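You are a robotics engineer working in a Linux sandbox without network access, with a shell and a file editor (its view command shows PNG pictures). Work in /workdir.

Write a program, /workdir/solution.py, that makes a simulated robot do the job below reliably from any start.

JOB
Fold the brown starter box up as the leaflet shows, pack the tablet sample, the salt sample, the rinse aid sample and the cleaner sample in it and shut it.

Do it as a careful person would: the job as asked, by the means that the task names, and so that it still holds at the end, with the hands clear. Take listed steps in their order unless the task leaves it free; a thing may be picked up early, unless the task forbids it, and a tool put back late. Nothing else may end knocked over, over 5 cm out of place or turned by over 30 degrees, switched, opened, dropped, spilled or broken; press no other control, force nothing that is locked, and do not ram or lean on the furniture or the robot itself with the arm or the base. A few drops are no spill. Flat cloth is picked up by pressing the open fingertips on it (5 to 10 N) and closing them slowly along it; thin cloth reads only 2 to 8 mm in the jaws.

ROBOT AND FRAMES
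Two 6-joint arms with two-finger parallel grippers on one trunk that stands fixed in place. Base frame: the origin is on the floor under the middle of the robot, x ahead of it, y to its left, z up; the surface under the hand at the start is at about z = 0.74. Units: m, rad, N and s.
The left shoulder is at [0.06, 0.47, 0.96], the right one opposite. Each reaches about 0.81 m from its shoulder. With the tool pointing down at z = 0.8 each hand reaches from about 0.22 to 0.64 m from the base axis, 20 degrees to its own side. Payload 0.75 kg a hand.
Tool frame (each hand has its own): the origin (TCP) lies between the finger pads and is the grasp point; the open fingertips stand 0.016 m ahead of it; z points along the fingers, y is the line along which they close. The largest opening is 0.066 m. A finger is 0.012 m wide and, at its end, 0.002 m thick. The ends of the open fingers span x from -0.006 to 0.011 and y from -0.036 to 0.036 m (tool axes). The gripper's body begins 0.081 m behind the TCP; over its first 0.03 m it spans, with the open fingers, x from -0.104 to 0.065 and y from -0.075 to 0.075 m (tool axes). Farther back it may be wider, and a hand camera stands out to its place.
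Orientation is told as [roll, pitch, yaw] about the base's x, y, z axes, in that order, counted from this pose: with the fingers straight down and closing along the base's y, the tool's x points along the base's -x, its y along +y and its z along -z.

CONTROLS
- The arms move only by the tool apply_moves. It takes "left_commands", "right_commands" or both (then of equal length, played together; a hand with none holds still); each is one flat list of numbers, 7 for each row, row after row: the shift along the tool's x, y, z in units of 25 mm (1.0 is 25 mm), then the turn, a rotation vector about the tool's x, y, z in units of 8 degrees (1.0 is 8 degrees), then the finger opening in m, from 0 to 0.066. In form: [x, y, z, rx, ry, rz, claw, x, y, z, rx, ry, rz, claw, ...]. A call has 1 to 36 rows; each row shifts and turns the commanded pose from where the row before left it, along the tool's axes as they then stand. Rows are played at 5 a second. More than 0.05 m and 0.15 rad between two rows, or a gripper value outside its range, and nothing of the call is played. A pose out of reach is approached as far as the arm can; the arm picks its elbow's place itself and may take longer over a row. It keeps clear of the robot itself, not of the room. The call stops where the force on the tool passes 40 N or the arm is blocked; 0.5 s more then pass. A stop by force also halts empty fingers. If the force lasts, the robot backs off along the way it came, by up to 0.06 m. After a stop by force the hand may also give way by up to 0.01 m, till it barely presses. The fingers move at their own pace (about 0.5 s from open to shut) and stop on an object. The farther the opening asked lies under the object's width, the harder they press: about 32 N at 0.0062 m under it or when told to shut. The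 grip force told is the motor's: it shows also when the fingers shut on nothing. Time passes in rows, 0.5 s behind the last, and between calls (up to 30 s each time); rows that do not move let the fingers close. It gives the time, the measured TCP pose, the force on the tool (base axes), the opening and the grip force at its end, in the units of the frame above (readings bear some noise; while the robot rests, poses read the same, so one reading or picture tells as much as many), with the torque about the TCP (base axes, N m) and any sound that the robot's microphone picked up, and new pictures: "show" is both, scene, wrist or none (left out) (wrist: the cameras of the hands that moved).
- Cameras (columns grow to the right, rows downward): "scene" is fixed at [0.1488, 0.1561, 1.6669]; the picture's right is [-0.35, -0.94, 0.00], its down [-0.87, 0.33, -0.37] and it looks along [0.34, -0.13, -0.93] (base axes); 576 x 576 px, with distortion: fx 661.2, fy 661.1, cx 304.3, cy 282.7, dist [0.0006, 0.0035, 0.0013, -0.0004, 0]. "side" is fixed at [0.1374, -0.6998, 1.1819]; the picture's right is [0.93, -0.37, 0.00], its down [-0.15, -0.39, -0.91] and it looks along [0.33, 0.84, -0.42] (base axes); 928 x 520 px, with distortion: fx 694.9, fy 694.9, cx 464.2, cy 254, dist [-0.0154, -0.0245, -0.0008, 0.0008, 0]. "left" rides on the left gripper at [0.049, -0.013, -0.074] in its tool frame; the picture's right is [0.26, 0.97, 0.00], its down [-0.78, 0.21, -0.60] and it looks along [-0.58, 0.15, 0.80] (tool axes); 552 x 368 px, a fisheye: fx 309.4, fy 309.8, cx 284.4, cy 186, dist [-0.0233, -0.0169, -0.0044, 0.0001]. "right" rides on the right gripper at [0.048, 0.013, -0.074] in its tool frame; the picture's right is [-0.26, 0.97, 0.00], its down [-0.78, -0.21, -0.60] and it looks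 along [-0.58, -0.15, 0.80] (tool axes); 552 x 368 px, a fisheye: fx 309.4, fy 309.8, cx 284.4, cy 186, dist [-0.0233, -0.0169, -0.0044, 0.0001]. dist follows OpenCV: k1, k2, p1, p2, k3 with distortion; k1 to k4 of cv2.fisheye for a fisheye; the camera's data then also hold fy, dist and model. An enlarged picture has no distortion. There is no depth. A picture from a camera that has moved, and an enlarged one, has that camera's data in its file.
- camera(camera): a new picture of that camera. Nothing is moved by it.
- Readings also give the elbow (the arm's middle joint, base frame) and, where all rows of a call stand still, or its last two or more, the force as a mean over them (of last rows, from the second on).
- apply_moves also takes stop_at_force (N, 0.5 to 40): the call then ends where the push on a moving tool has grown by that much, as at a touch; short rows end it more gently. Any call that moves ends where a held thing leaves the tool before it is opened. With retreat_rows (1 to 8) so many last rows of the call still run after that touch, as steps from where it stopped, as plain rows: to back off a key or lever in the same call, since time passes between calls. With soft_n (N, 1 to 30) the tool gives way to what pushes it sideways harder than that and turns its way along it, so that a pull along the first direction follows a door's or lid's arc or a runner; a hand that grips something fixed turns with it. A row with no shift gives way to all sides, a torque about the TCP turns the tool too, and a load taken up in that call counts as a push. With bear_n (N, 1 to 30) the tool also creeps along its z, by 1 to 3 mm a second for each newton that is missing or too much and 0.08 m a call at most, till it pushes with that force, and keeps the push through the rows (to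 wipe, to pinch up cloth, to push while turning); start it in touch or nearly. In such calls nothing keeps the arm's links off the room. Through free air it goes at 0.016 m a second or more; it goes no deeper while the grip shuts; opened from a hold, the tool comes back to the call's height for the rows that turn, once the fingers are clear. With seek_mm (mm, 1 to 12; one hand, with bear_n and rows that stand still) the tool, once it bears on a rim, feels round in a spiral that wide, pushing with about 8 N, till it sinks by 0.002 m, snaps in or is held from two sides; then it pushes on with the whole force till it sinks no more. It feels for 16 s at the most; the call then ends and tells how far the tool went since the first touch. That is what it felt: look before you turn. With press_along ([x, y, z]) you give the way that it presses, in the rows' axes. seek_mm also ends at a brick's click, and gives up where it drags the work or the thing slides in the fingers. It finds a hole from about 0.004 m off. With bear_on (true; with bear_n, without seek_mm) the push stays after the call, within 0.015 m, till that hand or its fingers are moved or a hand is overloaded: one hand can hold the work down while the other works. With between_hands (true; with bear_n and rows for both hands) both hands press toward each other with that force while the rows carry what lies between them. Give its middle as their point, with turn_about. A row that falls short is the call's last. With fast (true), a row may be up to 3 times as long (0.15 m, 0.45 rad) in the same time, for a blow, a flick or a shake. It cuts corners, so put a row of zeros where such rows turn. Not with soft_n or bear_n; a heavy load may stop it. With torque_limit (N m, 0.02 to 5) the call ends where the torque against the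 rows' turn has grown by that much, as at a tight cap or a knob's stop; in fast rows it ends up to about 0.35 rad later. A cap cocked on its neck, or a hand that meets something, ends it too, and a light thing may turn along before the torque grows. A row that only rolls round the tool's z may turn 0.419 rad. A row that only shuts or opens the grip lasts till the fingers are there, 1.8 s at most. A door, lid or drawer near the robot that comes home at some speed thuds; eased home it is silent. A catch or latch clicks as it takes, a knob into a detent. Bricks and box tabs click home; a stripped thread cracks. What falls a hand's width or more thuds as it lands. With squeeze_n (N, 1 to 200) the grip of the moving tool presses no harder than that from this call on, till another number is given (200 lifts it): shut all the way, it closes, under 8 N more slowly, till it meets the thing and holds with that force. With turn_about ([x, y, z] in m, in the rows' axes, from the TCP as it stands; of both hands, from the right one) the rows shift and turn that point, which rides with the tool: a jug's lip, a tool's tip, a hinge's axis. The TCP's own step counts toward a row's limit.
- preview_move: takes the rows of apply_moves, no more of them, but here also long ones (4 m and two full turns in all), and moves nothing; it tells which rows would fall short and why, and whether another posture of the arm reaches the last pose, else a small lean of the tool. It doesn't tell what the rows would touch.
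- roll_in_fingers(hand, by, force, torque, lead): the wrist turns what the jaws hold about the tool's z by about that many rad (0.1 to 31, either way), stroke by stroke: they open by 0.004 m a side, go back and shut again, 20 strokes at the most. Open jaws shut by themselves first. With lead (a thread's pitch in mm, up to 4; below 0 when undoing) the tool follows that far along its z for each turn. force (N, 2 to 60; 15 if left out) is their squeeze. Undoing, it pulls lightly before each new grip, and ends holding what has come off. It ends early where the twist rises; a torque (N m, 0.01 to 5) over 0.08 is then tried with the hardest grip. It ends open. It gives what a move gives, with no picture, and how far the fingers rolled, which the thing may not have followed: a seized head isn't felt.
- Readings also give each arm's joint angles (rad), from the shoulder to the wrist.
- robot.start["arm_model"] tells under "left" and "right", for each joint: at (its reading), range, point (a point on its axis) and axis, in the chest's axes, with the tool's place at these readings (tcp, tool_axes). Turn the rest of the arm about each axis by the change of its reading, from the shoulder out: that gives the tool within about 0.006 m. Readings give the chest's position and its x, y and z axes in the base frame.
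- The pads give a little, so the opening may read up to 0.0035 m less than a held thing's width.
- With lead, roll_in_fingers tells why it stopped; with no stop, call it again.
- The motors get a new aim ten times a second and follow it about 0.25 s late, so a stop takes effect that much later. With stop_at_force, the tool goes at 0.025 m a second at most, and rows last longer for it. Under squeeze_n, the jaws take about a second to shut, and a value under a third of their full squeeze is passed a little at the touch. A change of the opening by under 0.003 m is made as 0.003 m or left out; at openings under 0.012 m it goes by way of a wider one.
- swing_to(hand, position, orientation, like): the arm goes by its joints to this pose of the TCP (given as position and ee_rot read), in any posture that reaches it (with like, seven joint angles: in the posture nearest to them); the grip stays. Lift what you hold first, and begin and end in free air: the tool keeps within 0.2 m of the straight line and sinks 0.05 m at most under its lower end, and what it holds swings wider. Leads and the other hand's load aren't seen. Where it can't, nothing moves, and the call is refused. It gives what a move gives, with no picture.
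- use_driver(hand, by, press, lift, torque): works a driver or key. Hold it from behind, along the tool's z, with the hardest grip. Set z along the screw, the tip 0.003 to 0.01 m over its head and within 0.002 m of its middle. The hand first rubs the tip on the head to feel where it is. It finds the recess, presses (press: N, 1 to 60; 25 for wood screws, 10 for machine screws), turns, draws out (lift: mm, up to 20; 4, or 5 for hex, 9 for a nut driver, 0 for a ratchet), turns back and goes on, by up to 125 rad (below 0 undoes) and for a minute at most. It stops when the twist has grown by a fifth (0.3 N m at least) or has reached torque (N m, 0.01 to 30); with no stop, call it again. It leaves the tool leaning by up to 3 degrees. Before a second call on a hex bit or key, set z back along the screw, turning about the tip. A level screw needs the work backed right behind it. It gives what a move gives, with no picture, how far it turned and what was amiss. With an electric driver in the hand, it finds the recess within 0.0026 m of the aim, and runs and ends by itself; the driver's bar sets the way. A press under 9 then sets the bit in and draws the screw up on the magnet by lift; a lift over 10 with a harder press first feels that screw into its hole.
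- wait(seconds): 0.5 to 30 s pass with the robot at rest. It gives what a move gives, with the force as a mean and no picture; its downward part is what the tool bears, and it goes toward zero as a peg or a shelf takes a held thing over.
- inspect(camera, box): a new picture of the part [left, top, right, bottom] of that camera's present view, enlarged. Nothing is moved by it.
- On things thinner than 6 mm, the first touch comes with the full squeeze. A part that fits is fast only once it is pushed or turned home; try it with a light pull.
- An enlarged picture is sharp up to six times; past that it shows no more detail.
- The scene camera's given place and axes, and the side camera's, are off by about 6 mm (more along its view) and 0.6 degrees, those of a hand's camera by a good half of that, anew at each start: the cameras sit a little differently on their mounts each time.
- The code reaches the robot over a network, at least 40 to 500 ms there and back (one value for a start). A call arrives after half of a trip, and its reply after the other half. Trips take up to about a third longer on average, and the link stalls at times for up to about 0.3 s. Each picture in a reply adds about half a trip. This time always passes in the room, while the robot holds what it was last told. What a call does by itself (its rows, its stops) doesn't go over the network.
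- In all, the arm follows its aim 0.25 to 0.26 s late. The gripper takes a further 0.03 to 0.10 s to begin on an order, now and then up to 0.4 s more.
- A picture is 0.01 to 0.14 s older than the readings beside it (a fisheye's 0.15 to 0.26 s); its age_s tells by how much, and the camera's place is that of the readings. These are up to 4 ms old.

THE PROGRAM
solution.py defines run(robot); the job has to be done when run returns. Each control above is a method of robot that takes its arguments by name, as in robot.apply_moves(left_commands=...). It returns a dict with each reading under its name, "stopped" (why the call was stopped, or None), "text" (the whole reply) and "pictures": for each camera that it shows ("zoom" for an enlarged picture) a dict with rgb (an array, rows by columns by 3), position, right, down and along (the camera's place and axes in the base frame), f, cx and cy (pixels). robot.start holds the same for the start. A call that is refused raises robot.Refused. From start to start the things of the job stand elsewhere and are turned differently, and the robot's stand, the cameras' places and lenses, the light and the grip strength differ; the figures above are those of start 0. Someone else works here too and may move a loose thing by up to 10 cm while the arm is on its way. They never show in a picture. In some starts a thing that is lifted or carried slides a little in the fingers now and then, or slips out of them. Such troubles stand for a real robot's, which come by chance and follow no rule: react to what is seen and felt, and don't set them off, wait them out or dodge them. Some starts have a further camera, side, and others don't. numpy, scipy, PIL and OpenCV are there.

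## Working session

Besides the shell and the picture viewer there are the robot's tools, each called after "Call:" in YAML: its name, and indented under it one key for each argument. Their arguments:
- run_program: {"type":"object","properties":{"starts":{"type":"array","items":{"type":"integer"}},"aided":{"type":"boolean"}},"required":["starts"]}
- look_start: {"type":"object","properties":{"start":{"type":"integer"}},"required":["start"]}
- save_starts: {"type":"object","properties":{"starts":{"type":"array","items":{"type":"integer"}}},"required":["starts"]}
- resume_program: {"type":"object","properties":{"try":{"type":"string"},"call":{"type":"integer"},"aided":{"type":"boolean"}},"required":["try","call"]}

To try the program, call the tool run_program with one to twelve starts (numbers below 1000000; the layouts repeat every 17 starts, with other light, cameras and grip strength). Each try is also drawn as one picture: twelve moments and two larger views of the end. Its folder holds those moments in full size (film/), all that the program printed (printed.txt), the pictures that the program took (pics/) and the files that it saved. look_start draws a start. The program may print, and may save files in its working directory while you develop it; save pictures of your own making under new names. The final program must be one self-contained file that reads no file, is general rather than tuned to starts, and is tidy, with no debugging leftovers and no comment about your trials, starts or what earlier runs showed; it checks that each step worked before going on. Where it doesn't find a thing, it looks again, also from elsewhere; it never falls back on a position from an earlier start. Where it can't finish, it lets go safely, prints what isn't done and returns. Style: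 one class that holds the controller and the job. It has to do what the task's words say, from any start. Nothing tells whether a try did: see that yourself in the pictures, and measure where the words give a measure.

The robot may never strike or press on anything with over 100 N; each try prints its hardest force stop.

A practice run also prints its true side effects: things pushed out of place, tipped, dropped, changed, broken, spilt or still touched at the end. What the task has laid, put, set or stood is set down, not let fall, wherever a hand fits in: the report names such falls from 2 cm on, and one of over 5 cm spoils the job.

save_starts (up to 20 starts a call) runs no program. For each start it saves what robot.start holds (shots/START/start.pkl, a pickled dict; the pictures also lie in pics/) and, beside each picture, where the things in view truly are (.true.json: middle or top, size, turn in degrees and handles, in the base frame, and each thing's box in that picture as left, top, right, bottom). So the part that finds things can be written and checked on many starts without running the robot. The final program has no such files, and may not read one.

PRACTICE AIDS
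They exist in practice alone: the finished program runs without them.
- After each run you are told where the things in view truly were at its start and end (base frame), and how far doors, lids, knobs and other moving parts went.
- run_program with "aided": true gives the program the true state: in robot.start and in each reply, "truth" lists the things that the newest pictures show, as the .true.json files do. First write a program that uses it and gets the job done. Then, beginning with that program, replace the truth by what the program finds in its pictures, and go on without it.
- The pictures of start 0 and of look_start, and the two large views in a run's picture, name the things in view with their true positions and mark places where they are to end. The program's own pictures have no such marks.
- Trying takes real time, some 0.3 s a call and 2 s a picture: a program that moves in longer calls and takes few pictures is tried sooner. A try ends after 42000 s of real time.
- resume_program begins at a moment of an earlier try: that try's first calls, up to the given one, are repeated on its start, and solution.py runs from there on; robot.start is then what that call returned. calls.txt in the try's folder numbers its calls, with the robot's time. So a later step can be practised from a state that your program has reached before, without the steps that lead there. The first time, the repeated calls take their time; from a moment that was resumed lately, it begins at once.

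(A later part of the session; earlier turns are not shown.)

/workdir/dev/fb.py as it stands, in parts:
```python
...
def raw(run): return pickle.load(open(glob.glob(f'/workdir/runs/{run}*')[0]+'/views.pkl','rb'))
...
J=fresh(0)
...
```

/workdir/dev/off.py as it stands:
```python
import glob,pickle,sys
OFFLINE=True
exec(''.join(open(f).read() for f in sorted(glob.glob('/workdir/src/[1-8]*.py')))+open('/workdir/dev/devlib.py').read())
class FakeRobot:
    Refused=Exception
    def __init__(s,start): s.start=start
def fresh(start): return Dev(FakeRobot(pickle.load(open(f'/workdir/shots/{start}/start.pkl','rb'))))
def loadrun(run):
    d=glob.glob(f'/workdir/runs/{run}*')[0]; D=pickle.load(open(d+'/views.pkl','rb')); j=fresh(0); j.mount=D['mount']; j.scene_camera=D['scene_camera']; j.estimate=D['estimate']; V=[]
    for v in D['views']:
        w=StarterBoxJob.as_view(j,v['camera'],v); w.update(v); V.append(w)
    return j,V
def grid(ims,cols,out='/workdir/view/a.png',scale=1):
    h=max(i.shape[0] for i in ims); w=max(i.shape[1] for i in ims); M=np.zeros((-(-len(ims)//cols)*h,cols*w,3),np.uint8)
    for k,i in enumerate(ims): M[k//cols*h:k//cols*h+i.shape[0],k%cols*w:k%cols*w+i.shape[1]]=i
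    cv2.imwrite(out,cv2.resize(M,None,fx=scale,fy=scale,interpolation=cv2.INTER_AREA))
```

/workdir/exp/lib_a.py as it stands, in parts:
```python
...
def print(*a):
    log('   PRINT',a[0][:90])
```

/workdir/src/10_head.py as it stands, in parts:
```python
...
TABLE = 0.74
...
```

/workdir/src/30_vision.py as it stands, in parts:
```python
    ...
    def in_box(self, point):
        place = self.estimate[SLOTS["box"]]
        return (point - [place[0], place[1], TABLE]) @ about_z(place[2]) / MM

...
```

```bash
cd /workdir; grep -E "^(29|30|31|32) |reach" runs/110_start15/log.txt | head -6 | cut -c1-230; grep -hE " pack " runs/110_start{13,14,3,8}/log.txt | cut -c1-120; grep -B1 -A3 "STOP.*force" runs/110_start3/log.txt | cut -c1-200; cat > /tmp/a.py <<'E'
exec(open('/workdir/dev/fb.py').read())
def tr(r,name,k0,k1):
    D=raw(r)
    for k in range(k0,k1):
        c=D['checks'][k]; v=D['views'][c['views'][0]]; t=v['T'][name+' sample']; J.estimate=c['est']; e=c['samples'].get(name)
        print(r[4:],k,c['op'],'true',t['centre'],t['yaw'],t.get('tilt'),'est',None if e is None else ((e[0]*[1e3,1e3,57.3]).round(),J.in_box(np.r_[e[0][:2],TABLE])[:2].round(),e[1]))
tr('110_start15','cleaner',29,32); tr('110_start13','tablet',31,33); tr('110_start14','tablet',33,35); tr('110_start14','salt',35,37); tr('110_start3','salt',32,34); tr('110_start8','salt',33,35)
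E
python3 /tmp/a.py
```

```text
29 c983 t1899 pack rinse aid | r19[0, 0, 2, 0] seen 0.95 [1, -1, 0] =>     
30 c995 t1922 pull_sample cleaner | r40[0, 0, 11, 0] =>     
   TEXT call 998 left hand out of reach, : row 7 (row 7: joint 2 at its end (1 is at the shoulder); short by 0.012 m and 0.0 rad)
   TEXT call 999 left hand out of reach, : row 3 (row 3: joint 2 at its end (1 is at the shoulder); short by 0.004 m and 0.0 rad)
31 c1003 t1937 pull_sample cleaner |  =>     
   TEXT call 1006 left hand out of reach, : row 7 (row 7: joint 2 at its end (1 is at the shoulder); short by 0.011 m and 0.0 rad)
29 c976 t2018 pack rinse aid | seen 0.96 [0, -1, 0] =>     
30 c998 t2062 pack cleaner | seen 0.95 [0, -2, 0] =>     
31 c1018 t2103 pack tablet | seen 0.98 [2, 0, 0] =>     
32 c1038 t2138 pack tablet | seen 0.95 [-1, -7, 3] =>     
33 c1060 t2182 pack salt | seen 0.94 [1, -1, -2] =>     
30 c953 t1786 pack rinse aid | seen 0.97 [0, 0, 0] =>     
32 c982 t1842 pack cleaner | seen 0.96 [0, 0, -1] =>     
33 c1004 t1882 pack tablet | seen 0.97 [3, 0, 0] =>     
34 c1025 t1915 pack tablet | seen 0.94 [-1, -7, 3] =>     
35 c1044 t1951 pack salt | seen 0.99 [2, -1, -1] =>     
36 c1065 t1983 pack salt | seen 0.92 [-2, -8, 2] =>     
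28 c930 t1541 pack rinse aid | seen 0.97 [0, -1, 0] =>     
29 c950 t1575 pack cleaner | seen 0.98 [0, -2, 0] =>     
30 c970 t1607 pack tablet | seen 0.97 [0, -1, 0] =>     
32 c999 t1656 pack salt | seen 0.94 [0, 0, -1] =>     
33 c1020 t1682 pack salt | seen 0.94 [0, -7, 1] =>     
29 c962 t1679 pack rinse aid | seen 0.98 [0, 0, 0] =>     
30 c985 t1719 pack cleaner | seen 0.97 [0, -1, -1] =>     
32 c1016 t1775 pack tablet | seen 0.97 [0, 0, 1] =>     
33 c1039 t1810 pack salt | seen 0.98 [-1, 1, 0] =>     
34 c1059 t1838 pack salt | seen 0.94 [-1, -3, -1] =>     
12 c426 t710 fold_ear ear+ | held ear+131 side+69 rear+-13 => side+70 ear+76    
   STOP call 435 stopped in row 8 (right hand): the force on the tool passed its limit at 41
   PRINT turning the ears in: stopped in row 8 (right hand): the force on the tool passed its limit
13 c452 t754 fold_ear rear+ |  =>     
14 c485 t820 fold_ear rear+ | held rear+138 side+64 ear+76 => side+62 rear+80    
start15 29 pack rinse aid true [0.59, -0.037, 0.749] 52.0 0 est (array([591., -36.,  52.]), array([-200.,  134.]), (56, 36, 18))
start15 30 pull_sample cleaner true [0.634, 0.017, 0.749] 52.0 0 est (array([634.,  18.,  52.]), array([-244.,   80.]), (56, 36, 18))
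start15 31 pull_sample cleaner true [0.634, 0.017, 0.749] 52.0 0 est (array([634.,  18.,  52.]), array([-244.,   80.]), (56, 36, 18))
start13 31 pack tablet true [0.422, 0.079, 0.752] -90.0 0 est (array([420.,  76.,  86.]), array([-32., -26.]), (62, 40, 18))
start13 32 pack tablet true [0.419, 0.075, 0.752] -86.0 0 est (array([417.,  71.,  90.]), array([-29., -21.]), (62, 40, 18))
start14 33 pack tablet true [0.424, 0.081, 0.752] -91.0 0 est (array([421.,  81.,  85.]), array([-30., -28.]), (62, 40, 18))
start14 34 pack tablet true [0.425, 0.073, 0.752] -87.0 0 est (array([422.,  71.,  92.]), array([-30., -18.]), (62, 40, 18))
start14 35 pack salt true [0.364, 0.081, 0.752] 89.0 0 est (array([362.,  82.,  86.]), array([ 30., -28.]), (62, 40, 18))
start14 36 pack salt true [0.364, 0.076, 0.752] 91.0 0 est (array([362.,  76.,  89.]), array([ 30., -22.]), (62, 40, 18))
start3 32 pack salt true [0.35, 0.078, 0.752] 92.0 0 est (array([353.,  79.,  92.]), array([ 30., -26.]), (62, 40, 18))
start3 33 pack salt true [0.348, 0.071, 0.752] 93.0 0 est (array([351.,  71.,  91.]), array([ 32., -18.]), (62, 40, 18))
start8 33 pack salt true [0.365, 0.079, 0.752] 90.0 0 est (array([363.,  78.,  92.]), array([ 28., -25.]), (62, 40, 18))
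start8 34 pack salt true [0.36, 0.074, 0.752] 88.0 0 est (array([359.,  72.,  88.]), array([ 32., -20.]), (62, 40, 18))
```

```bash
cd /workdir; wc -l src/*.py; cat src/10_head.py src/20_arm.py
```

```text
   187 src/10_head.py
   202 src/20_arm.py
   149 src/25_plan.py
   499 src/30_vision.py
    94 src/35_things.py
   444 src/40_fold.py
   135 src/50_pack.py
   171 src/60_job.py
  1881 total
"""Fold the starter box, pack the four samples and shut it."""
import re
from collections import Counter

import cv2
import numpy as np
from scipy.optimize import minimize
from scipy.spatial import ConvexHull, cKDTree
from scipy.spatial.transform import Rotation

MM = 0.001
DEG = np.pi / 180
TABLE = 0.74
HANDS = ("left", "right")
OTHER = {"left": "right", "right": "left"}
SIDE = {"left": 1, "right": -1}
OPEN = 0.066
UP = np.array([0.0, 0.0, 1.0])
FREE = np.zeros(3)
HOVER = 0.11

# Arm: link lengths, joint limits and the behaviour of the servos.
SHOULDER = {hand: np.array([0.06, 0.47 * SIDE[hand], 0.96]) for hand in HANDS}
UPPER_ARM = np.array([0.05955, 0.0, 0.3])
FOREARM = 0.3
WRIST = 0.1998
JOINT_LOW = np.array([-2.0, -1.2, 0.42, -1.9, 0.2, -2.9])
JOINT_HIGH = np.array([2.0, 1.17, 2.7, 1.9, 2.05, 2.9])
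EASY_LOW = np.array([-110, -60, 42, -100, 22, -150]) * DEG
EASY_HIGH = np.array([110, 60, 150, 100, 112, 150]) * DEG
TRUNK_FRONT, TRUNK_TOP = 0.172, 0.895
READ_SIGNS = {"left": np.array([-1, 1, 1, -1, 1, -1]), "right": np.ones(6)}
FRICTION_BAND = np.array([0.09, 0.78, 0.36, 0.14, 0.18, 0.14]) * DEG
SAG = np.array([0.0, 0.144, 0.13, 0.4, 0.4, 0.0]) * DEG
STIFFNESS = np.array([43.0, 250.0, 227.0, 10.4, 37.0, 10.4])
TOOL_DOWN = np.diag([-1.0, 1.0, -1.0])
FLANGE = np.array([[0.0, 0.0, 1.0], [0.0, 1.0, 0.0], [-1.0, 0.0, 0.0]])

# Hand, in tool axes (mm). A finger is given for the +y side of a shut hand.
FINGERTIP = np.array([2.6, 0.0, 16.5]) * MM
FINGER = np.array([
    [7.4, 0.5, 17.0], [-2.1, 0.5, 16.2], [7.4, 1.6, 17.0], [-2.1, 1.6, 16.2],
    [16.5, 5.0, -28], [15, 26, -28], [-19, 5, -28], [-19, 26, -28],
    [27, 6, -42], [27, 26, -42], [27, 7, -60], [27, 26, -60],
    [-33, 7, -64], [-33, 26, -64], [12, 7, -81], [12, 26, -81], [-26, 7, -81], [-26, 26, -81]]) * MM
FINGER_OUTLINE = [((7.4, 1.6, 17.0), (12.0, 16.6, -10.0)), ((7.4, 0.6, 17.0), (-2.1, 0.5, 16.2)),
                  ((-2.1, 0.5, 16.2), (-13.5, 3.5, -13.8))]
FINGER_FACES = ConvexHull(FINGER).equations
HAND_BLOCKS = np.array([((-30, -75, -109), (16, 75, -81)), ((-33, -40, -109), (30, 40, -100)),
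                        ((40, -27, -96), (66, 27, -70)), ((-104, -24, -158), (-52, 24, -104)),
                        ((-55, -22, -150), (22, 22, -105)), ((-42, -32, -215), (22, 32, -145))]) * MM

# The blank, lying flat (mm): x across, y from the front wall to the lid, z up from the card's middle.
CARD = 3.0
PANELS = {
    "base": (None, None, None, [(-91.5, -71.5), (91.5, -71.5), (91.5, 71.5), (-91.5, 71.5)], ""),
    "front": ("base", (0, -71.5), (-1, 0), [(-91.5, -116.5), (91.5, -116.5), (91.5, -71.5), (-91.5, -71.5)], "13"),
    "top": ("front", (0, -116.5), (-1, 0), [(-88.5, -123.5), (88.5, -123.5), (88.5, -116.5), (-88.5, -116.5)], "13"),
    "inner": ("top", (0, -123.5), (-1, 0),
              [(-88.5, -123.5), (-85.5, -165.5), (-68, -165.5), (-65, -168.5), (-35, -168.5), (-32, -165.5),
               (32, -165.5), (35, -168.5), (65, -168.5), (68, -165.5), (85.5, -165.5), (88.5, -123.5)], "013579a"),
    "back": ("base", (0, 71.5), (1, 0), [(-91.5, 71.5), (91.5, 71.5), (91.5, 116.5), (-91.5, 116.5)], "13"),
    "lid": ("back", (0, 116.5), (1, 0), [(-87, 116.5), (87, 116.5), (87, 249.5), (-87, 249.5)], ""),
    "flap": ("lid", (0, 249.5), (1, 0), [(-82, 249.5), (82, 249.5), (70, 286), (-70, 286)], "123"),
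}
for sign, mark in ((1, "+"), (-1, "-")):
    for name, parent, pivot, axis, corners, cuts in (
            ("side", "base", (91.5, 0), (0, -1), [(91.5, -68), (136.5, -68), (136.5, 68), (91.5, 68)], "1"),
            ("ear", "side" + mark, (115, -68), (-1, 0),
             [(94, -68), (94, -126), (124.5, -126), (134.7, -105.5), (134.7, -68)], "0123"),
            ("rear", "side" + mark, (115, 68), (1, 0),
             [(135, 68), (135, 100.5), (124.5, 121), (94.3, 121), (94.3, 68)], "0123"),
            ("wing", "lid", (87, 183), (0, -1),
             [(87, 243), (87, 124), (95, 125.5), (103, 130.5), (110, 138), (117, 148.5), (124.5, 164), (124.5, 229)],
             "1234567")):
        PANELS[name + mark] = (parent, (sign * pivot[0], pivot[1]), (axis[0], sign * axis[1]),
                               [(sign * x, y) for x, y in corners], cuts)
FOLDS = [name for name in PANELS if name != "base"]

# The samples, in packing order: size (mm), tint (log of red and of blue over green), and berth in the box (mm, degrees).
SAMPLES = {"rinse aid": ((64, 32, 18), (-0.52, 0.47), (-35, 35, 0)),
           "cleaner": ((56, 36, 18), (0.50, -0.90), (35, 34, 0)),
           "tablet": ((62, 40, 18), (0.26, 0.52), (-31, -21, 90)),
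           "salt": ((62, 40, 18), (-0.82, -0.04), (31, -21, 90))}
CORNERS = np.array([(x, y, z) for x in (-0.5, 0.5) for y in (-0.5, 0.5) for z in (0, 1)])

# Where each unknown sits in the vector that the pictures refine, and how well it is known beforehand.
SLOTS = {"left": slice(0, 12), "right": slice(12, 24), "scene": slice(24, 30), "box": slice(30, 33)}
SLOTS.update({"left camera": slice(6, 12), "right camera": slice(18, 24)})
SLOTS.update({name: slice(33 + i, 34 + i) for i, name in enumerate(FOLDS)})
ARM_SPREAD = np.r_[np.array([1.2, 1.2, 1.2, 3, 2.5, 3]) * DEG, [4 * MM] * 3, [0.4 * DEG] * 3]
SPREAD = np.r_[ARM_SPREAD, ARM_SPREAD, [8 * MM] * 3, [0.7 * DEG] * 3, 0.05, 0.05, 0.3, [0.5] * len(FOLDS)]

# How an edge of the card shows in a picture, and how far each kind is trusted.
OUTLINE, DARK_LINE, SHADING = range(3)
TRUST = np.array([1.0, 0.7, 0.5])

# Shapes (degrees) from which a chain of panels is fitted: unrolled, sprung back and rolled; open, ajar and shut.
SHAPES = ({"front": 47, "top": 18, "inner": 1}, {"front": 45, "top": 55, "inner": 58}, {"front": 89, "top": 75, "inner": 103},
          {"back": 10, "lid": 14}, {"back": 50, "lid": 35}, {"back": 88, "lid": 92})


def turn(vector):
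    angle = np.sqrt(vector[0] ** 2 + vector[1] ** 2 + vector[2] ** 2)
    if angle < 1e-12:
        return np.eye(3)
    x, y, z = np.asarray(vector) / angle
    cross = np.array([[0, -z, y], [z, 0, -x], [-y, x, 0]])
    return np.eye(3) + np.sin(angle) * cross + (1 - np.cos(angle)) * cross @ cross


def turn_vector(matrix):
    return Rotation.from_matrix(matrix).as_rotvec()


def about_x(angle):
    c, s = np.cos(angle), np.sin(angle)
    return np.array([[1, 0, 0], [0, c, -s], [0, s, c]])


def about_y(angle):
    c, s = np.cos(angle), np.sin(angle)
    return np.array([[c, 0, s], [0, 1, 0], [-s, 0, c]])


def about_z(angle):
    c, s = np.cos(angle), np.sin(angle)
    return np.array([[c, -s, 0], [s, c, 0], [0, 0, 1]])


def unit(vector):
    vector = np.asarray(vector, float)
    return vector / (np.linalg.norm(vector, axis=-1, keepdims=True) + 1e-12)


def wrap(angle):
    return (angle + np.pi) % (2 * np.pi) - np.pi


def attitude(heading, tilt, roll=0.0):
    """Tool axes for fingers that lean by tilt toward heading and are rolled about themselves (degrees)."""
    return about_z(heading * DEG) @ about_y(-tilt * DEG) @ TOOL_DOWN @ about_z(roll * DEG)


def straddling(inward, tilt, lean, flip):
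    """Tool axes for jaws that close across a crease. The fingers point inward by tilt and along it by lean."""
    z = inward * np.sin(tilt * DEG) - UP * np.cos(tilt * DEG)
    y = (inward * np.cos(tilt * DEG) + UP * np.sin(tilt * DEG)) * flip
    return np.stack([np.cross(y, z), y, z], 1) @ about_y(-lean * DEG)


class Setback(Exception):
    """A step did not come out as it should."""


class Unfinished(Exception):
    """A step could not be done, for all its tries."""


class StarterBoxJob:
    def __init__(self, robot):
        self.robot = robot
        self.reply = robot.start
        self.scene_camera = robot.start["pictures"]["scene"]
        self.estimate = np.zeros(len(SPREAD))
        self.sent = {hand: self.read_pose(hand) for hand in HANDS}
        self.aim = {hand: self.read_joints(hand) for hand in HANDS}
        self.heading = {hand: np.zeros(6) for hand in HANDS}
        self.trim = {hand: np.zeros(6) for hand in HANDS}
        self.push = {hand: np.zeros(3) for hand in HANDS}
        self.width = {hand: OPEN for hand in HANDS}
        self.shades = None
        self.clicks = 0
        self.tries = Counter()
        self.last_try = None
        self.doubtful = []
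        self.samples = {}
        self.clutter = np.zeros((0, 3))
        self.mount = {}
        for hand in HANDS:
            place, axes = self.given_camera(robot.start["pictures"][hand])
            tcp, tool = self.read_pose(hand)
            self.mount[hand] = tool.T @ (place - tcp), tool.T @ axes
        self.rims = self.card_rims()
        self.slabs = self.card_slabs()
        self.grids = self.panel_grids()

    # ------------------------------------------------------------------ arm model

    @staticmethod
    def chain(hand, q):
        """TCP, tool axes, elbow and wrist for six joint angles."""
        axes = about_z(q[0]) @ about_y(q[1])
        elbow = SHOULDER[hand] + axes @ UPPER_ARM
        axes = axes @ about_y(q[2] - np.pi / 2)
        wrist = elbow + FOREARM * axes[:, 0]
        axes = axes @ about_x(q[3]) @ about_y(q[4]) @ about_x(q[5])
        return wrist + WRIST * axes[:, 0], axes @ FLANGE, elbow, wrist

    @staticmethod
    def solve(hand, tcp, tool):
        """Joint angles for a tool pose; the arm is stretched toward a pose that is out of reach."""
        reach = tcp - WRIST * tool[:, 2] - SHOULDER[hand]
        upper, lean = np.linalg.norm(UPPER_ARM), np.arctan2(UPPER_ARM[2], UPPER_ARM[0])
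        span = min(np.linalg.norm(reach), upper + FOREARM - 1e-6)
        rise = np.arctan2(reach[2], np.hypot(reach[0], reach[1]))
        rise += np.arccos((upper ** 2 + span ** 2 - FOREARM ** 2) / (2 * upper * span))
        bend = np.arccos((upper ** 2 + FOREARM ** 2 - span ** 2) / (2 * upper * FOREARM))
        q = [np.arctan2(reach[1], reach[0]), lean - rise, 1.5 * np.pi - bend - lean]
        rest = (about_z(q[0]) @ about_y(q[1] + q[2] - np.pi / 2)).T @ tool @ FLANGE.T
        return np.array(q + [np.arctan2(rest[1, 0], -rest[2, 0]), np.arccos(np.clip(rest[0, 0], -1, 1)),
                             np.arctan2(rest[0, 1], rest[0, 2])])

    def joint_axes(self, hand, q):
        """The direction of each joint's axis and a point on it."""
        _, tool, elbow, wrist = self.chain(hand, q)
        level = about_z(q[0])[:, 1]
        forearm = unit(wrist - elbow)
        directions = np.array([[0, 0, 1], level, level, forearm, turn(forearm * q[3]) @ level, tool[:, 2]])
        return directions, np.array([SHOULDER[hand], SHOULDER[hand], elbow, wrist, wrist, wrist])

    def tip_jacobian(self, hand, q):
        tcp, tool, _, _ = self.chain(hand, q)
        directions, points = self.joint_axes(hand, q)
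        return np.cross(directions, tcp + tool @ FINGERTIP - points).T

    def weight_torque(self, hand, q):
        tcp, tool, elbow, wrist = self.chain(hand, q)
        directions, points = self.joint_axes(hand, q)
        torque = np.zeros(6)
        for mass, centre, joints in ((0.8, 0.75 * elbow + 0.25 * SHOULDER[hand], 2), (0.75, (elbow + wrist) / 2, 3),
                                     (0.1, wrist, 3), (0.75, tcp + tool @ [-0.01, 0, -0.11], 6)):
            torque[:joints] -= 9.81 * mass * np.cross(directions, centre - points)[:joints, 2]
        return torque

    def read_pose(self, hand):
        angles = self.reply[hand + "_ee_rot"]
        return np.array(self.reply[hand + "_position"]), Rotation.from_euler("xyz", angles).as_matrix() @ TOOL_DOWN

    def read_joints(self, hand):
        return self.solve(hand, *self.read_pose(hand))

    def joints(self, hand):
        """The true joint angles: the readings with the calibrated offsets."""
        return self.read_joints(hand) + self.estimate[SLOTS[hand]][:6]

    def tip(self, hand, finger=0, q=None, width=None):
        """Where the middle of the fingertips is (finger 0), or the tip of the finger on the -y or +y side."""
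        tcp, tool, _, _ = self.chain(hand, self.joints(hand) if q is None else q)
        width = self.reply[hand + "_width"] if width is None else width
        return tcp + tool @ (FINGERTIP + [0, finger * width / 2, 0])

    def posture(self, hand, point, tool, finger=0, width=0.0):
        """Joint angles that put a fingertip at a point."""
        return self.solve(hand, point - tool @ (FINGERTIP + [0, finger * width / 2, 0]), tool)

    @staticmethod
    def in_range(q):
        return bool(np.all(q > JOINT_LOW) and np.all(q < JOINT_HIGH))

    def hand_parts(self, width):
        """The hand as convex parts in tool axes: the two fingers first."""
        parts = [(FINGER + [0, width / 2, 0]) * [1, side, 1] for side in (-1, 1)]
        for low, high in HAND_BLOCKS:
            parts.append(np.array(np.meshgrid(*zip(low, high))).reshape(3, -1).T)
        return parts

    def arm_parts(self, hand, q, width):
        tcp, tool, elbow, wrist = self.chain(hand, q)
        parts = [tcp + part @ tool.T for part in self.hand_parts(width)]
        corners = np.vstack([np.eye(3), -np.eye(3)]) * 0.042
        for a, b in ((wrist, elbow), (elbow, SHOULDER[hand])):
            parts.append(np.vstack([a + corners, b + corners]))
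        return parts

    # ------------------------------------------------------------------ motion

    def command_pose(self, hand, q, push):
        """The pose to ask for, so that the soft joints end up at q and press with the force push."""
        step = q - self.aim[hand]
        self.heading[hand] = np.clip(self.heading[hand] + step / (0.04 * DEG), -1, 1)
        self.aim[hand], self.push[hand] = q, push
        lead = FRICTION_BAND * self.heading[hand] - SAG * self.weight_torque(hand, q) + self.trim[hand]
        lead += self.tip_jacobian(hand, q).T @ push / STIFFNESS
        return self.chain(hand, q - self.estimate[SLOTS[hand]][:6] + lead)[:2]

    def play(self, tracks, carrying=False, **options):
        """Play rows of (joints, opening, push) for one hand or both."""
        count = max(len(track) for track in tracks.values())
        batch, sources = {hand: [] for hand in tracks}, []
        for index in range(count):
            goals = {}
            for hand, track in tracks.items():
                q, self.width[hand], push = track[min(index, len(track) - 1)]
                goals[hand] = self.command_pose(hand, q, push)
            pieces = 1 + int(max(max(np.linalg.norm(goal[0] - self.sent[hand][0]) / 0.048,
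                                     np.linalg.norm(turn_vector(self.sent[hand][1].T @ goal[1])) / 0.145)
                                 for hand, goal in goals.items()))
            sources += [index] * pieces
            for hand, (place, axes) in goals.items():
                shift = (place - self.sent[hand][0]) / pieces
                swing = turn_vector(self.sent[hand][1].T @ axes) / pieces
                for piece in range(pieces):
                    before = self.sent[hand][1] @ turn(swing * piece)
                    batch[hand].append([*(before.T @ shift / 0.025), *(swing / (8 * DEG)), self.width[hand]])
                self.sent[hand] = place, axes
        size = -(-len(sources) // -(-len(sources) // 36))
        for first in range(0, len(sources), size):
            commands = {hand + "_commands": [float(v) for row in rows[first:first + size] for v in row]
                        for hand, rows in batch.items()}
            self.reply = self.robot.apply_moves(**commands, **options)
            self.clicks += sum(line.count("click") for line in self.reply["text"].splitlines() if "heard" in line)
            stopped = self.reply["stopped"]
            if stopped:
                for hand in tracks:
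                    self.start_afresh(hand)
                if carrying or "left the tool" not in stopped:
                    raise Setback(stopped.split(";")[0])
                # Card that leaves the jaws is no mishap: the rest of the rows follow.
                row = re.search(r"row (\d+)", stopped)
                if row:
                    index = sources[min(first + int(row.group(1)), len(sources) - 1)]
                    self.play({hand: track[min(index, len(track) - 1):] for hand, track in tracks.items()})
                return
            short = [hand for hand in tracks if f"{hand} hand out of reach" in self.reply["text"]]
            for hand in short:
                self.start_afresh(hand)
            if short:
                return

    def start_afresh(self, hand):
        """After a stop, the robot holds the hand where it has got to."""
        q = self.read_joints(hand)
        self.sent[hand] = self.chain(hand, q - SAG * self.weight_torque(hand, q))[:2]
        self.aim[hand] = self.joints(hand)
        self.heading[hand], self.trim[hand], self.push[hand] = np.zeros(6), np.zeros(6), np.zeros(3)

    def swing(self, hand, q):
        """Go to a posture straight through joint space."""
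        self.trim[hand] = np.zeros(6)
        place, axes = self.command_pose(hand, q, np.zeros(3))
        angles = Rotation.from_matrix(axes @ TOOL_DOWN).as_euler("xyz")
        self.reply = self.robot.swing_to(hand=hand, position=place.tolist(), orientation=angles.tolist(),
                                         like=np.insert(q * READ_SIGNS[hand], 2, 0.0).tolist())
        self.sent[hand] = place, axes
        if self.reply["stopped"]:
            self.start_afresh(hand)
            raise Setback(self.reply["stopped"].split(";")[0])

    def set_width(self, hand, width, **options):
        if width != self.width[hand]:
            self.play({hand: [(self.aim[hand], width, self.push[hand])]}, **options)

    def line_track(self, hand, stops, step=0.01, finger=0, start=None):
        """Rows along which a fingertip runs straight from stop to stop: (point, tool axes, opening, push)."""
        q, width, push = start or (self.aim[hand], self.width[hand], self.push[hand])
        here, tool = self.tip(hand, finger, q, width), self.chain(hand, q)[1]
        track = []
        for point, axes, opening, force in stops:
            swing = turn_vector(tool.T @ axes)
            count = 1 + int(max(np.linalg.norm(point - here) / step, np.linalg.norm(swing) / min(0.13, 12 * step),
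                                abs(opening - width) / (2 * step) if finger else 0))
            for share in np.linspace(0, 1, count + 1)[1:]:
                gap = width + (opening - width) * share if finger else opening
                q = self.posture(hand, here + (point - here) * share, tool @ turn(swing * share), finger, gap)
                track.append((q, gap, push + (np.asarray(force, float) - push) * share))
            here, tool, width, push = point, axes, opening, np.asarray(force, float)
        return track

    def glide(self, hand, point, tool=None, width=None, push=(0, 0, 0), step=0.01, finger=0, **options):
        tool = self.chain(hand, self.aim[hand])[1] if tool is None else tool
        width = self.width[hand] if width is None else width
        track = self.line_track(hand, [(np.asarray(point, float), tool, width, push)], step, finger)
        self.play({hand: track}, **options)

    def settle(self, hand, tolerance=0.8 * MM, tries=3):
        """In free air, work off what the servos still miss of the aim."""
        for _ in range(tries):
            if np.linalg.norm(self.tip(hand) - self.tip(hand, q=self.aim[hand])) < tolerance:
                return
            miss = self.aim[hand] - self.joints(hand)
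            moving = np.abs(miss) > np.array([0.04, 0.04, 0.05, 0.25, 0.1, 0.5]) * DEG
            turned = moving & (miss * self.heading[hand] <= 0)
            self.heading[hand] = np.where(moving, np.sign(miss), self.heading[hand])
            self.trim[hand] = self.trim[hand] + np.where(moving, np.where(turned, 0.5, 0.9) * miss, 0)
            self.play({hand: [(self.aim[hand], self.width[hand], self.push[hand])]})

    def parked(self, hand):
        return self.posture(hand, np.array([0.30, 0.43 * SIDE[hand], 0.95]), attitude(-20 * SIDE[hand], 5))
```

```bash
cd /workdir; cat src/50_pack.py src/60_job.py
```

```text
    # ------------------------------------------------------------------ packing

    def obstacles(self, skip=()):
        """Points on the card, on the samples and on all else that stands about, but for the named."""
        points = [self.card_points(skip), self.clutter]
        for name, (place, size) in self.samples.items():
            if name not in skip:
                corners = self.block(place, size)[1::2]
                points += [np.linspace(a, b, 8) for a in corners for b in corners]
        return np.vstack(points)

    def find_sample(self, name):
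        """Look for a sample where it was last, then all over the table, from above and with the hands' cameras."""
        last = np.r_[self.samples[name][0][:2], TABLE] if name in self.samples else None

        def views():
            if last is not None:
                yield self.look("scene", last, 0.34)
                yield from self.glance(self.nearer_hand(last), last)
            yield self.look("scene")
            for y in (0.15, -0.15, 0.0, 0.3, -0.3):
                for x in (0.6, 0.42):
                    yield from self.glance("left" if y >= 0 else "right", np.array([x, y, TABLE]))

        best = (0.65, None, None)
        for view in views():
            quality, place, size = self.spot_sample(view, name)
            if quality > 0:
                expected = last is not None and np.linalg.norm(place[:2] - last[:2]) < 0.015
                best = max(best, (quality + 0.06 * expected - 0.1 * (place[0] > 0.76), place, size), key=lambda match: match[0])
            if best[0] > 0.84:
                break
        self.samples.pop(name, None)
        if best[1] is not None:
            self.samples[name] = best[1:]

    @staticmethod
    def nearer_hand(point):
        return min(HANDS, key=lambda hand: np.linalg.norm(point - SHOULDER[hand]))

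    def is_packed(self, name):
        """Whether a sample was last seen on the box's floor, clear of where the wings and the flap come down."""
        if name not in self.samples:
            return False
        corners = np.array([self.in_box(corner) for corner in self.block(*self.samples[name])])
        return bool(np.all(np.abs(corners[:, :2] - [0, 1]) < [79, 58]))

    def carrying_stops(self, name, hand):
        """Ways to take a sample by its long sides and lay it in its berth; the hand leans along it to reach farther."""
        (place, size), (x, y, bearing) = self.samples[name], SAMPLES[name][2]
        start, end = np.r_[place[:2], TABLE + self.floor_at(place)], self.on_box(x, y, CARD)
        grip, options = size[1] * MM, []
        gap = min(grip + 0.024, OPEN) if self.floor_at(place) == 0 else grip + 0.012
        for heading in np.arange(-2, 3) * 180 + place[2] / DEG:
            for last in np.arange(-3, 4) * 180 + self.yaw() / DEG + bearing:
                if abs(heading - self.bearing(hand, start)) > 135 or abs(last - self.bearing(hand, end)) > 135:
                    continue
                for tilt in range(-10, 36, 5):
                    for lean in (-10, -5, 0, 5, 10):
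                        for ease in {0, lean}:
                            rise = UP * (0.004 + abs(np.sin(lean * DEG)) * grip / 2)
                            first, final = attitude(heading, tilt) @ about_x(lean * DEG), attitude(last, tilt) @ about_x(ease * DEG)
                            options.append((abs(tilt - 5) / 5 + abs(lean) / 2 + abs(ease) / 4 + abs(last - heading) / 60, 0,
                                            [(start + rise, first, gap, FREE), (end + rise, final, grip + 0.01, FREE)]))
        return self.rate(hand, options, self.obstacles([name]))

    def pull_sample(self, name, hand):
        """Draw a sample nearer with two fingertips on its top, turning it to point toward the shoulder."""
        place, size = self.samples[name]
        top = np.r_[place[:2], TABLE + (size[2] + 2) * MM]
        bearing, others = self.bearing(hand, top), cKDTree(np.vstack([self.obstacles([name]), self.footprint()])[:, :2])
        swing = np.clip(wrap(2 * (bearing * DEG - place[2])) / 2 / DEG, -50, 50)
        options = []
        for veer in range(-45, 46, 15):
            way = about_z((bearing + veer) * DEG)[:, 0]
            for length in (0.015, 0.03, 0.045, 0.06, 0.075):
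                lack = max(0, 0.048 - others.query(np.linspace(top - way * 0.01, top - way * length, 5)[:, :2])[0].min())
                far = max(0, np.linalg.norm((top - way * length - SHOULDER[hand])[:2]) - 0.61)
                for tilt in (25, 35, 45):
                    across = abs(np.sin((bearing - swing / 2) * DEG - place[2]))
                    width = min((size[1] - 12) / max(np.sqrt(1 - across ** 2), 0.1), (size[0] - 14) / max(across, 0.1)) * MM
                    options.append((lack * 3000 + far * 300 + tilt / 10, 0,
                                    [(top - way * length * share, attitude(bearing + swing * (share - 0.5), tilt), width, FREE)
                                     for share in (0, 1)]))
        _, ((point, tool, width, _), (goal, turned, _, _)), _ = self.choose(hand, options, self.obstacles([name]))
        self.come_down(hand, (point + UP * 0.01, tool, width, FREE))
        self.settle(hand, 1.5 * MM)
        self.play({hand: self.line_track(hand, [(point + UP * 0.002, tool, width, FREE), (point, tool, width, -UP * 3),
                                                (goal, turned, width, -UP * 3)], 0.003)})
        self.withdraw(hand)

    def footprint(self):
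        return np.vstack([shift + self.grids[name] @ axes.T for name, (shift, axes) in self.panel_frames().items()])

    def holds(self, hand, size):
        return -5 * MM < self.reply[hand + "_width"] - size[1] * MM < 6 * MM

    def pack(self, name):
        """Lay a sample in its berth, or bring it within better reach."""
        plans = {hand: self.carrying_stops(name, hand) for hand in HANDS}
        hand = min(HANDS, key=lambda hand: plans[hand][0])
        place, size = self.samples[name]
        if plans[hand][0] > 22 and self.floor_at(place) == 0:
            return self.pull_sample(name, self.nearer_hand(np.r_[place[:2], TABLE]))
        (point, tool, gap, _), (end, final, loose, _) = plans[hand][2]
        self.come_down(hand, (point + UP * 0.012 - tool[:, 2] * 0.035, tool, gap, FREE))
        self.settle(hand, 1.5 * MM)
        self.reply = self.robot.wait(seconds=0.5)
        quality, seen, _ = self.spot_sample(self.look(hand), name, place)
        self.note_seen(name, quality, seen)
        if quality < 0.6 or np.linalg.norm(seen[:2] - place[:2]) > 0.015 or abs(wrap(2 * (seen[2] - place[2]))) > 24 * DEG:
            raise Setback(f"the {name} sample is no longer where it was")
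        # What the hand's camera sees otherwise than the scene's holds for the berth too, if that is close by.
        shift = np.r_[seen[:2] - place[:2], 0]
        point, end = point + shift, end + shift * (np.linalg.norm(end - point) < 0.03)
        self.play({hand: self.line_track(hand, [(point + UP * 0.02, tool, gap, FREE), (point, tool, gap, FREE)], 0.006)})
        self.settle(hand, 1.5 * MM, 2)
        self.set_width(hand, 0.0, squeeze_n=7)
        self.reply = self.robot.wait(seconds=0.5)
        if not self.holds(hand, size):
            raise Setback(f"the {name} sample was missed")
        inside = np.clip(self.in_box(point)[:2], (-140, -120), (140, 290))
        outside = self.on_box(*inside, 0) * [1, 1, 0] + UP * point[2]
        way = [(point + UP * 0.026, tool), (outside + UP * 0.026, tool), (outside + UP * 0.054, tool), (end + UP * 0.051, final)]
        self.play({hand: self.line_track(hand, [(spot, axes, 0.0, FREE) for spot, axes in way], 0.012)}, True)
        self.glide(hand, end + UP * 0.025, step=0.008, carrying=True)
        self.settle(hand, 2 * MM, 2)
        self.play({hand: self.line_track(hand, [(end + UP * 0.003, final, 0.0, FREE), (end, final, 0.0, -UP * 1.5)], 0.004)})
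        self.set_width(hand, loose)
        self.samples[name] = np.r_[end[:2], np.arctan2(final[1, 1], final[0, 1]) + np.pi / 2], size
        self.withdraw(hand, -final[:, 2] * 0.02)

    def note_seen(self, name, quality, seen):
        pass

    # ------------------------------------------------------------------ the job

    def attempt(self, *what):
        """How often something has been tried before; it counts as tried once more."""
        self.tries[what] += 1
        self.last_try = what
        return self.tries[what] - 1

    def stayed_down(self, name):
        return self.last_try == ("fold", name) and self.angle(name) < 25

    def lies_flat(self, name):
        """Whether a panel's crease has to be broken, or broken further, before its edge can be lifted."""
        return self.angle(name) < 9 or self.stayed_down(name)

    def persist(self, what, done, act, *details, moves=14):
        """Make one move after another, with a look after each, till the step is seen to be done."""
        for _ in range(moves):
            if done():
                return
            try:
                act(*details)
            except (Setback, self.robot.Refused) as setback:
                print(f"{what}: {setback}")
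                self.back_off()
            self.check()
        if not done():
            raise Unfinished(what)

    def bring(self, x, y, front_room, lid_room, slack=0.012):
        """Slide the box square to the robot and near x, y (y toward its front), keeping some room beyond both ends.

        Tells whether it had to be moved."""
        side, place = self.near(), self.estimate[SLOTS["box"]]
        beside = side * self.clutter[np.abs(self.clutter[:, 0] - x) < 0.14, 1]
        low, high = beside[beside < -0.1].max(initial=-1) + lid_room, beside[beside > 0.1].min(initial=1) - front_room
        low, high = min(low, (low + high) / 2), max(high, (low + high) / 2)
        goal = np.array([x, side * np.clip(y, low, high), np.pi * (side > 0)])
        if (abs(place[0] - x) < slack and abs(place[1] - goal[1]) < 2 * slack and abs(wrap(place[2] - goal[2])) < 7.5 * slack
                and low - slack < side * place[1] < high + slack):
            return False
        self.drag(goal, {self.front_hand(): (0, -90 if self.angle("front") < 5 else 10), self.lid_hand(): (0, 175)})
        return True

    def pry_side(self, name):
        """Break the first side's crease by lifting the opposite side's edge, with the hand that reaches it best."""
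        sign, plans = (1 if name.endswith("+") else -1), []
        for hand, end in ((self.front_hand(), -1), (self.lid_hand(), 1)):
            hinge, edge = self.on_box(sign * 91.5, end * 45, 0), self.on_box(-sign * 136.5, end * 45, 0)
            spots = [(beside / 4, (sign * 99, end * (45 - beside))) for beside in (0, 15, 30)]
            plans.append((self.prying_stops(hand, hinge, edge, 38)[0], hand, hinge, edge, spots))
        self.doubtful = ["side+", "side-"]
        self.pry(*min(plans, key=lambda plan: plan[0])[1:], 38, (3.8, 4.5, 3.2)[self.attempt("crack", name) % 3])
        self.estimate[SLOTS[name]] = 13 * DEG

    def raise_side(self, name, x):
        sign, opposite = (1, "side-") if name.endswith("+") else (-1, "side+")
        first = self.lies_flat(name) and self.angle(opposite) < 60
        if self.bring(np.clip(self.on_box(0, 0, 0)[0], 0.37, 0.385) if first else x, 0.035, 0.22, 0.3):
            return
        if first:
            return self.pry_side(name)
        if self.lies_flat(name):
            return self.tilt_box(name, 35, [opposite], min(38 + 4 * self.attempt("crack", name), 48))
        spots = [(abs(y + 10) / 8 + abs(x - 30) / 30, (-sign * x, y)) for x in (0, 25) for y in (-20, 0, 20, 40)]
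        self.fold_over(self.front_hand(), name, -35, self.on_panel(name, sign * 136.5, -35),
                       min(160 + 6 * self.attempt("fold", name), 175), spots)

    def turn_ear(self, name, x):
        hand, end = (self.front_hand(), -1) if name.startswith("ear") else (self.lid_hand(), 1)
        if not self.bring(x, 0.01, 0.22, 0.3):
            spots = [(abs(y) / 20 + abs(x) / 30, (x, -end * y)) for x in (-25, 0, 25) for y in (0, 20, 40)]
            self.fold_ear(hand, name, spots, min(140 + 5 * end + 8 * self.attempt("fold", name), 155))

    def close_front(self):
        hand = self.front_hand()
        if self.bring(0.395, 0.01, 0.22, 0.3, 0.03 if self.is_rolled(70) or self.angle("front") > 30 else 0.012):
            return
        if self.is_rolled(70) or self.angle("front") > 30:
            self.attempt("roll")
            self.roll_front()
        elif self.on_panel("inner", 0, -165.5)[2] < TABLE + 0.0095 or self.stayed_down("front"):
            self.doubtful = ["front", "top"]
            self.pry(hand, self.on_box(0, -71.5, 0), self.on_box(0, -165.5, 0),
                     [(abs(y - 10) / 8, (0, y)) for y in range(0, 41, 10)], 34, (6, 7, 5)[self.attempt("crack", "front") % 3])
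            self.estimate[SLOTS["front"]] = 8 * DEG
        else:
            self.attempt("fold", "front")
            self.fold_over(hand, "front", 0, self.on_panel("inner", 0, -165.5), 100,
                           [(abs(y + 10) / 8, (0, y)) for y in range(-10, 31, 10)], 4)

    def front_is_closed(self):
        return self.angle("front") > 80 and self.is_rolled(165) and (self.clicks >= 2 or self.tries["roll",] > 4)

    def raise_wing(self, name, x):
        sign, hand = (1 if name.endswith("+") else -1), self.lid_hand()
        if self.bring(x, 0.07, 0.095, 0.335):
            return
        if self.lies_flat(name):
            return self.tilt_box(name, 190, ["side-" if sign > 0 else "side+"], min(42 + 3 * self.attempt("crack", name), 48))
        spots = [(abs(x - 20) / 10 + abs(y - 170) / 15, (-sign * x, y)) for x in (-20, 0, 25, 50) for y in range(130, 176, 15)]
        self.fold_over(hand, name, 196, self.on_panel(name, sign * 124.5, 196),
                       min(163 + 8 * self.attempt("fold", name), 180), spots)

    def raise_flap(self):
        """The flap is left short of square: its spring against the front wall is what holds the lid shut."""
        hand = self.lid_hand()
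        if self.bring(0.385, 0.055, 0.095, 0.335):
            return
        if self.lies_flat("flap"):
            return self.tilt_box("flap", 0, ["side+", "side-"], min(40 + 3 * self.attempt("crack", "flap"), 46))
        spots = [(abs(x) / 10 + abs(y - 180) / 15, (x, y)) for x in (-25, 0, 25) for y in range(130, 176, 15)]
        self.fold_over(hand, "flap", 0, self.on_panel("flap", 0, 286),
                       min(115 + 8 * self.attempt("fold", "flap"), 135), spots, 4)

    def pack_sample(self, name):
        try:
            if name in self.samples:
                self.pack(name)
        except (Setback, self.robot.Refused) as setback:
            print(f"packing the {name} sample: {setback}")
            self.back_off()
        self.find_sample(name)

    def close_lid(self):
        if self.angle("back") < 22:
            self.raise_back(70)
        else:
            self.shut_lid()

    def survey_table(self):
        for name in SAMPLES:
            self.find_sample(name)
        self.map_clutter(self.look("scene"))

    def fold_tray(self):
        near, far = ("+", "-")[::self.near()]
        for name, x in (("side" + near, 0.42), ("side" + far, 0.355)):
            self.persist("raising the side walls", lambda: self.angle(name) > 85, self.raise_side, name, x)
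        for name, x in (("ear" + far, 0.355), ("rear" + far, 0.355), ("ear" + near, 0.395), ("rear" + near, 0.395)):
            self.persist("turning the ears in", lambda: self.angle(name) > 62, self.turn_ear, name, x)
        self.persist("rolling the front wall over", self.front_is_closed, self.close_front)

    def fold_lid(self):
        near, far = ("+", "-")[::self.near()]
        for name, x in (("wing" + near, 0.4), ("wing" + far, 0.365)):
            self.persist("raising the lid's wings", lambda: self.angle(name) > 89, self.raise_wing, name, x)
        self.persist("raising the lid's flap", lambda: self.angle("flap") > 50, self.raise_flap)

    def fill(self):
        self.survey_table()
        for name in list(SAMPLES) * 2:
            self.find_sample(name)
            self.persist(f"packing the {name} sample", lambda: self.is_packed(name), self.pack_sample, name)

    def shut(self):
        self.persist("shutting the lid", lambda: self.angle("back") + self.angle("lid") > 172, self.close_lid, moves=5)

    def work(self):
        stages = [("finding the blank", self.calibrate), ("finding the samples", self.survey_table),
                  ("folding the tray", self.fold_tray), ("folding the lid's wings and flap", self.fold_lid),
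                  ("packing the samples", self.fill), ("shutting the box", self.shut)]
        for number, (_, stage) in enumerate(stages):
            try:
                stage()
            except (Unfinished, Setback, self.robot.Refused) as trouble:
                self.back_off()
                print(f"Gave up at {trouble}. Not done: {', '.join(what for what, _ in stages[number:])}.")
                return
        print("The box is folded, packed and shut.")
```

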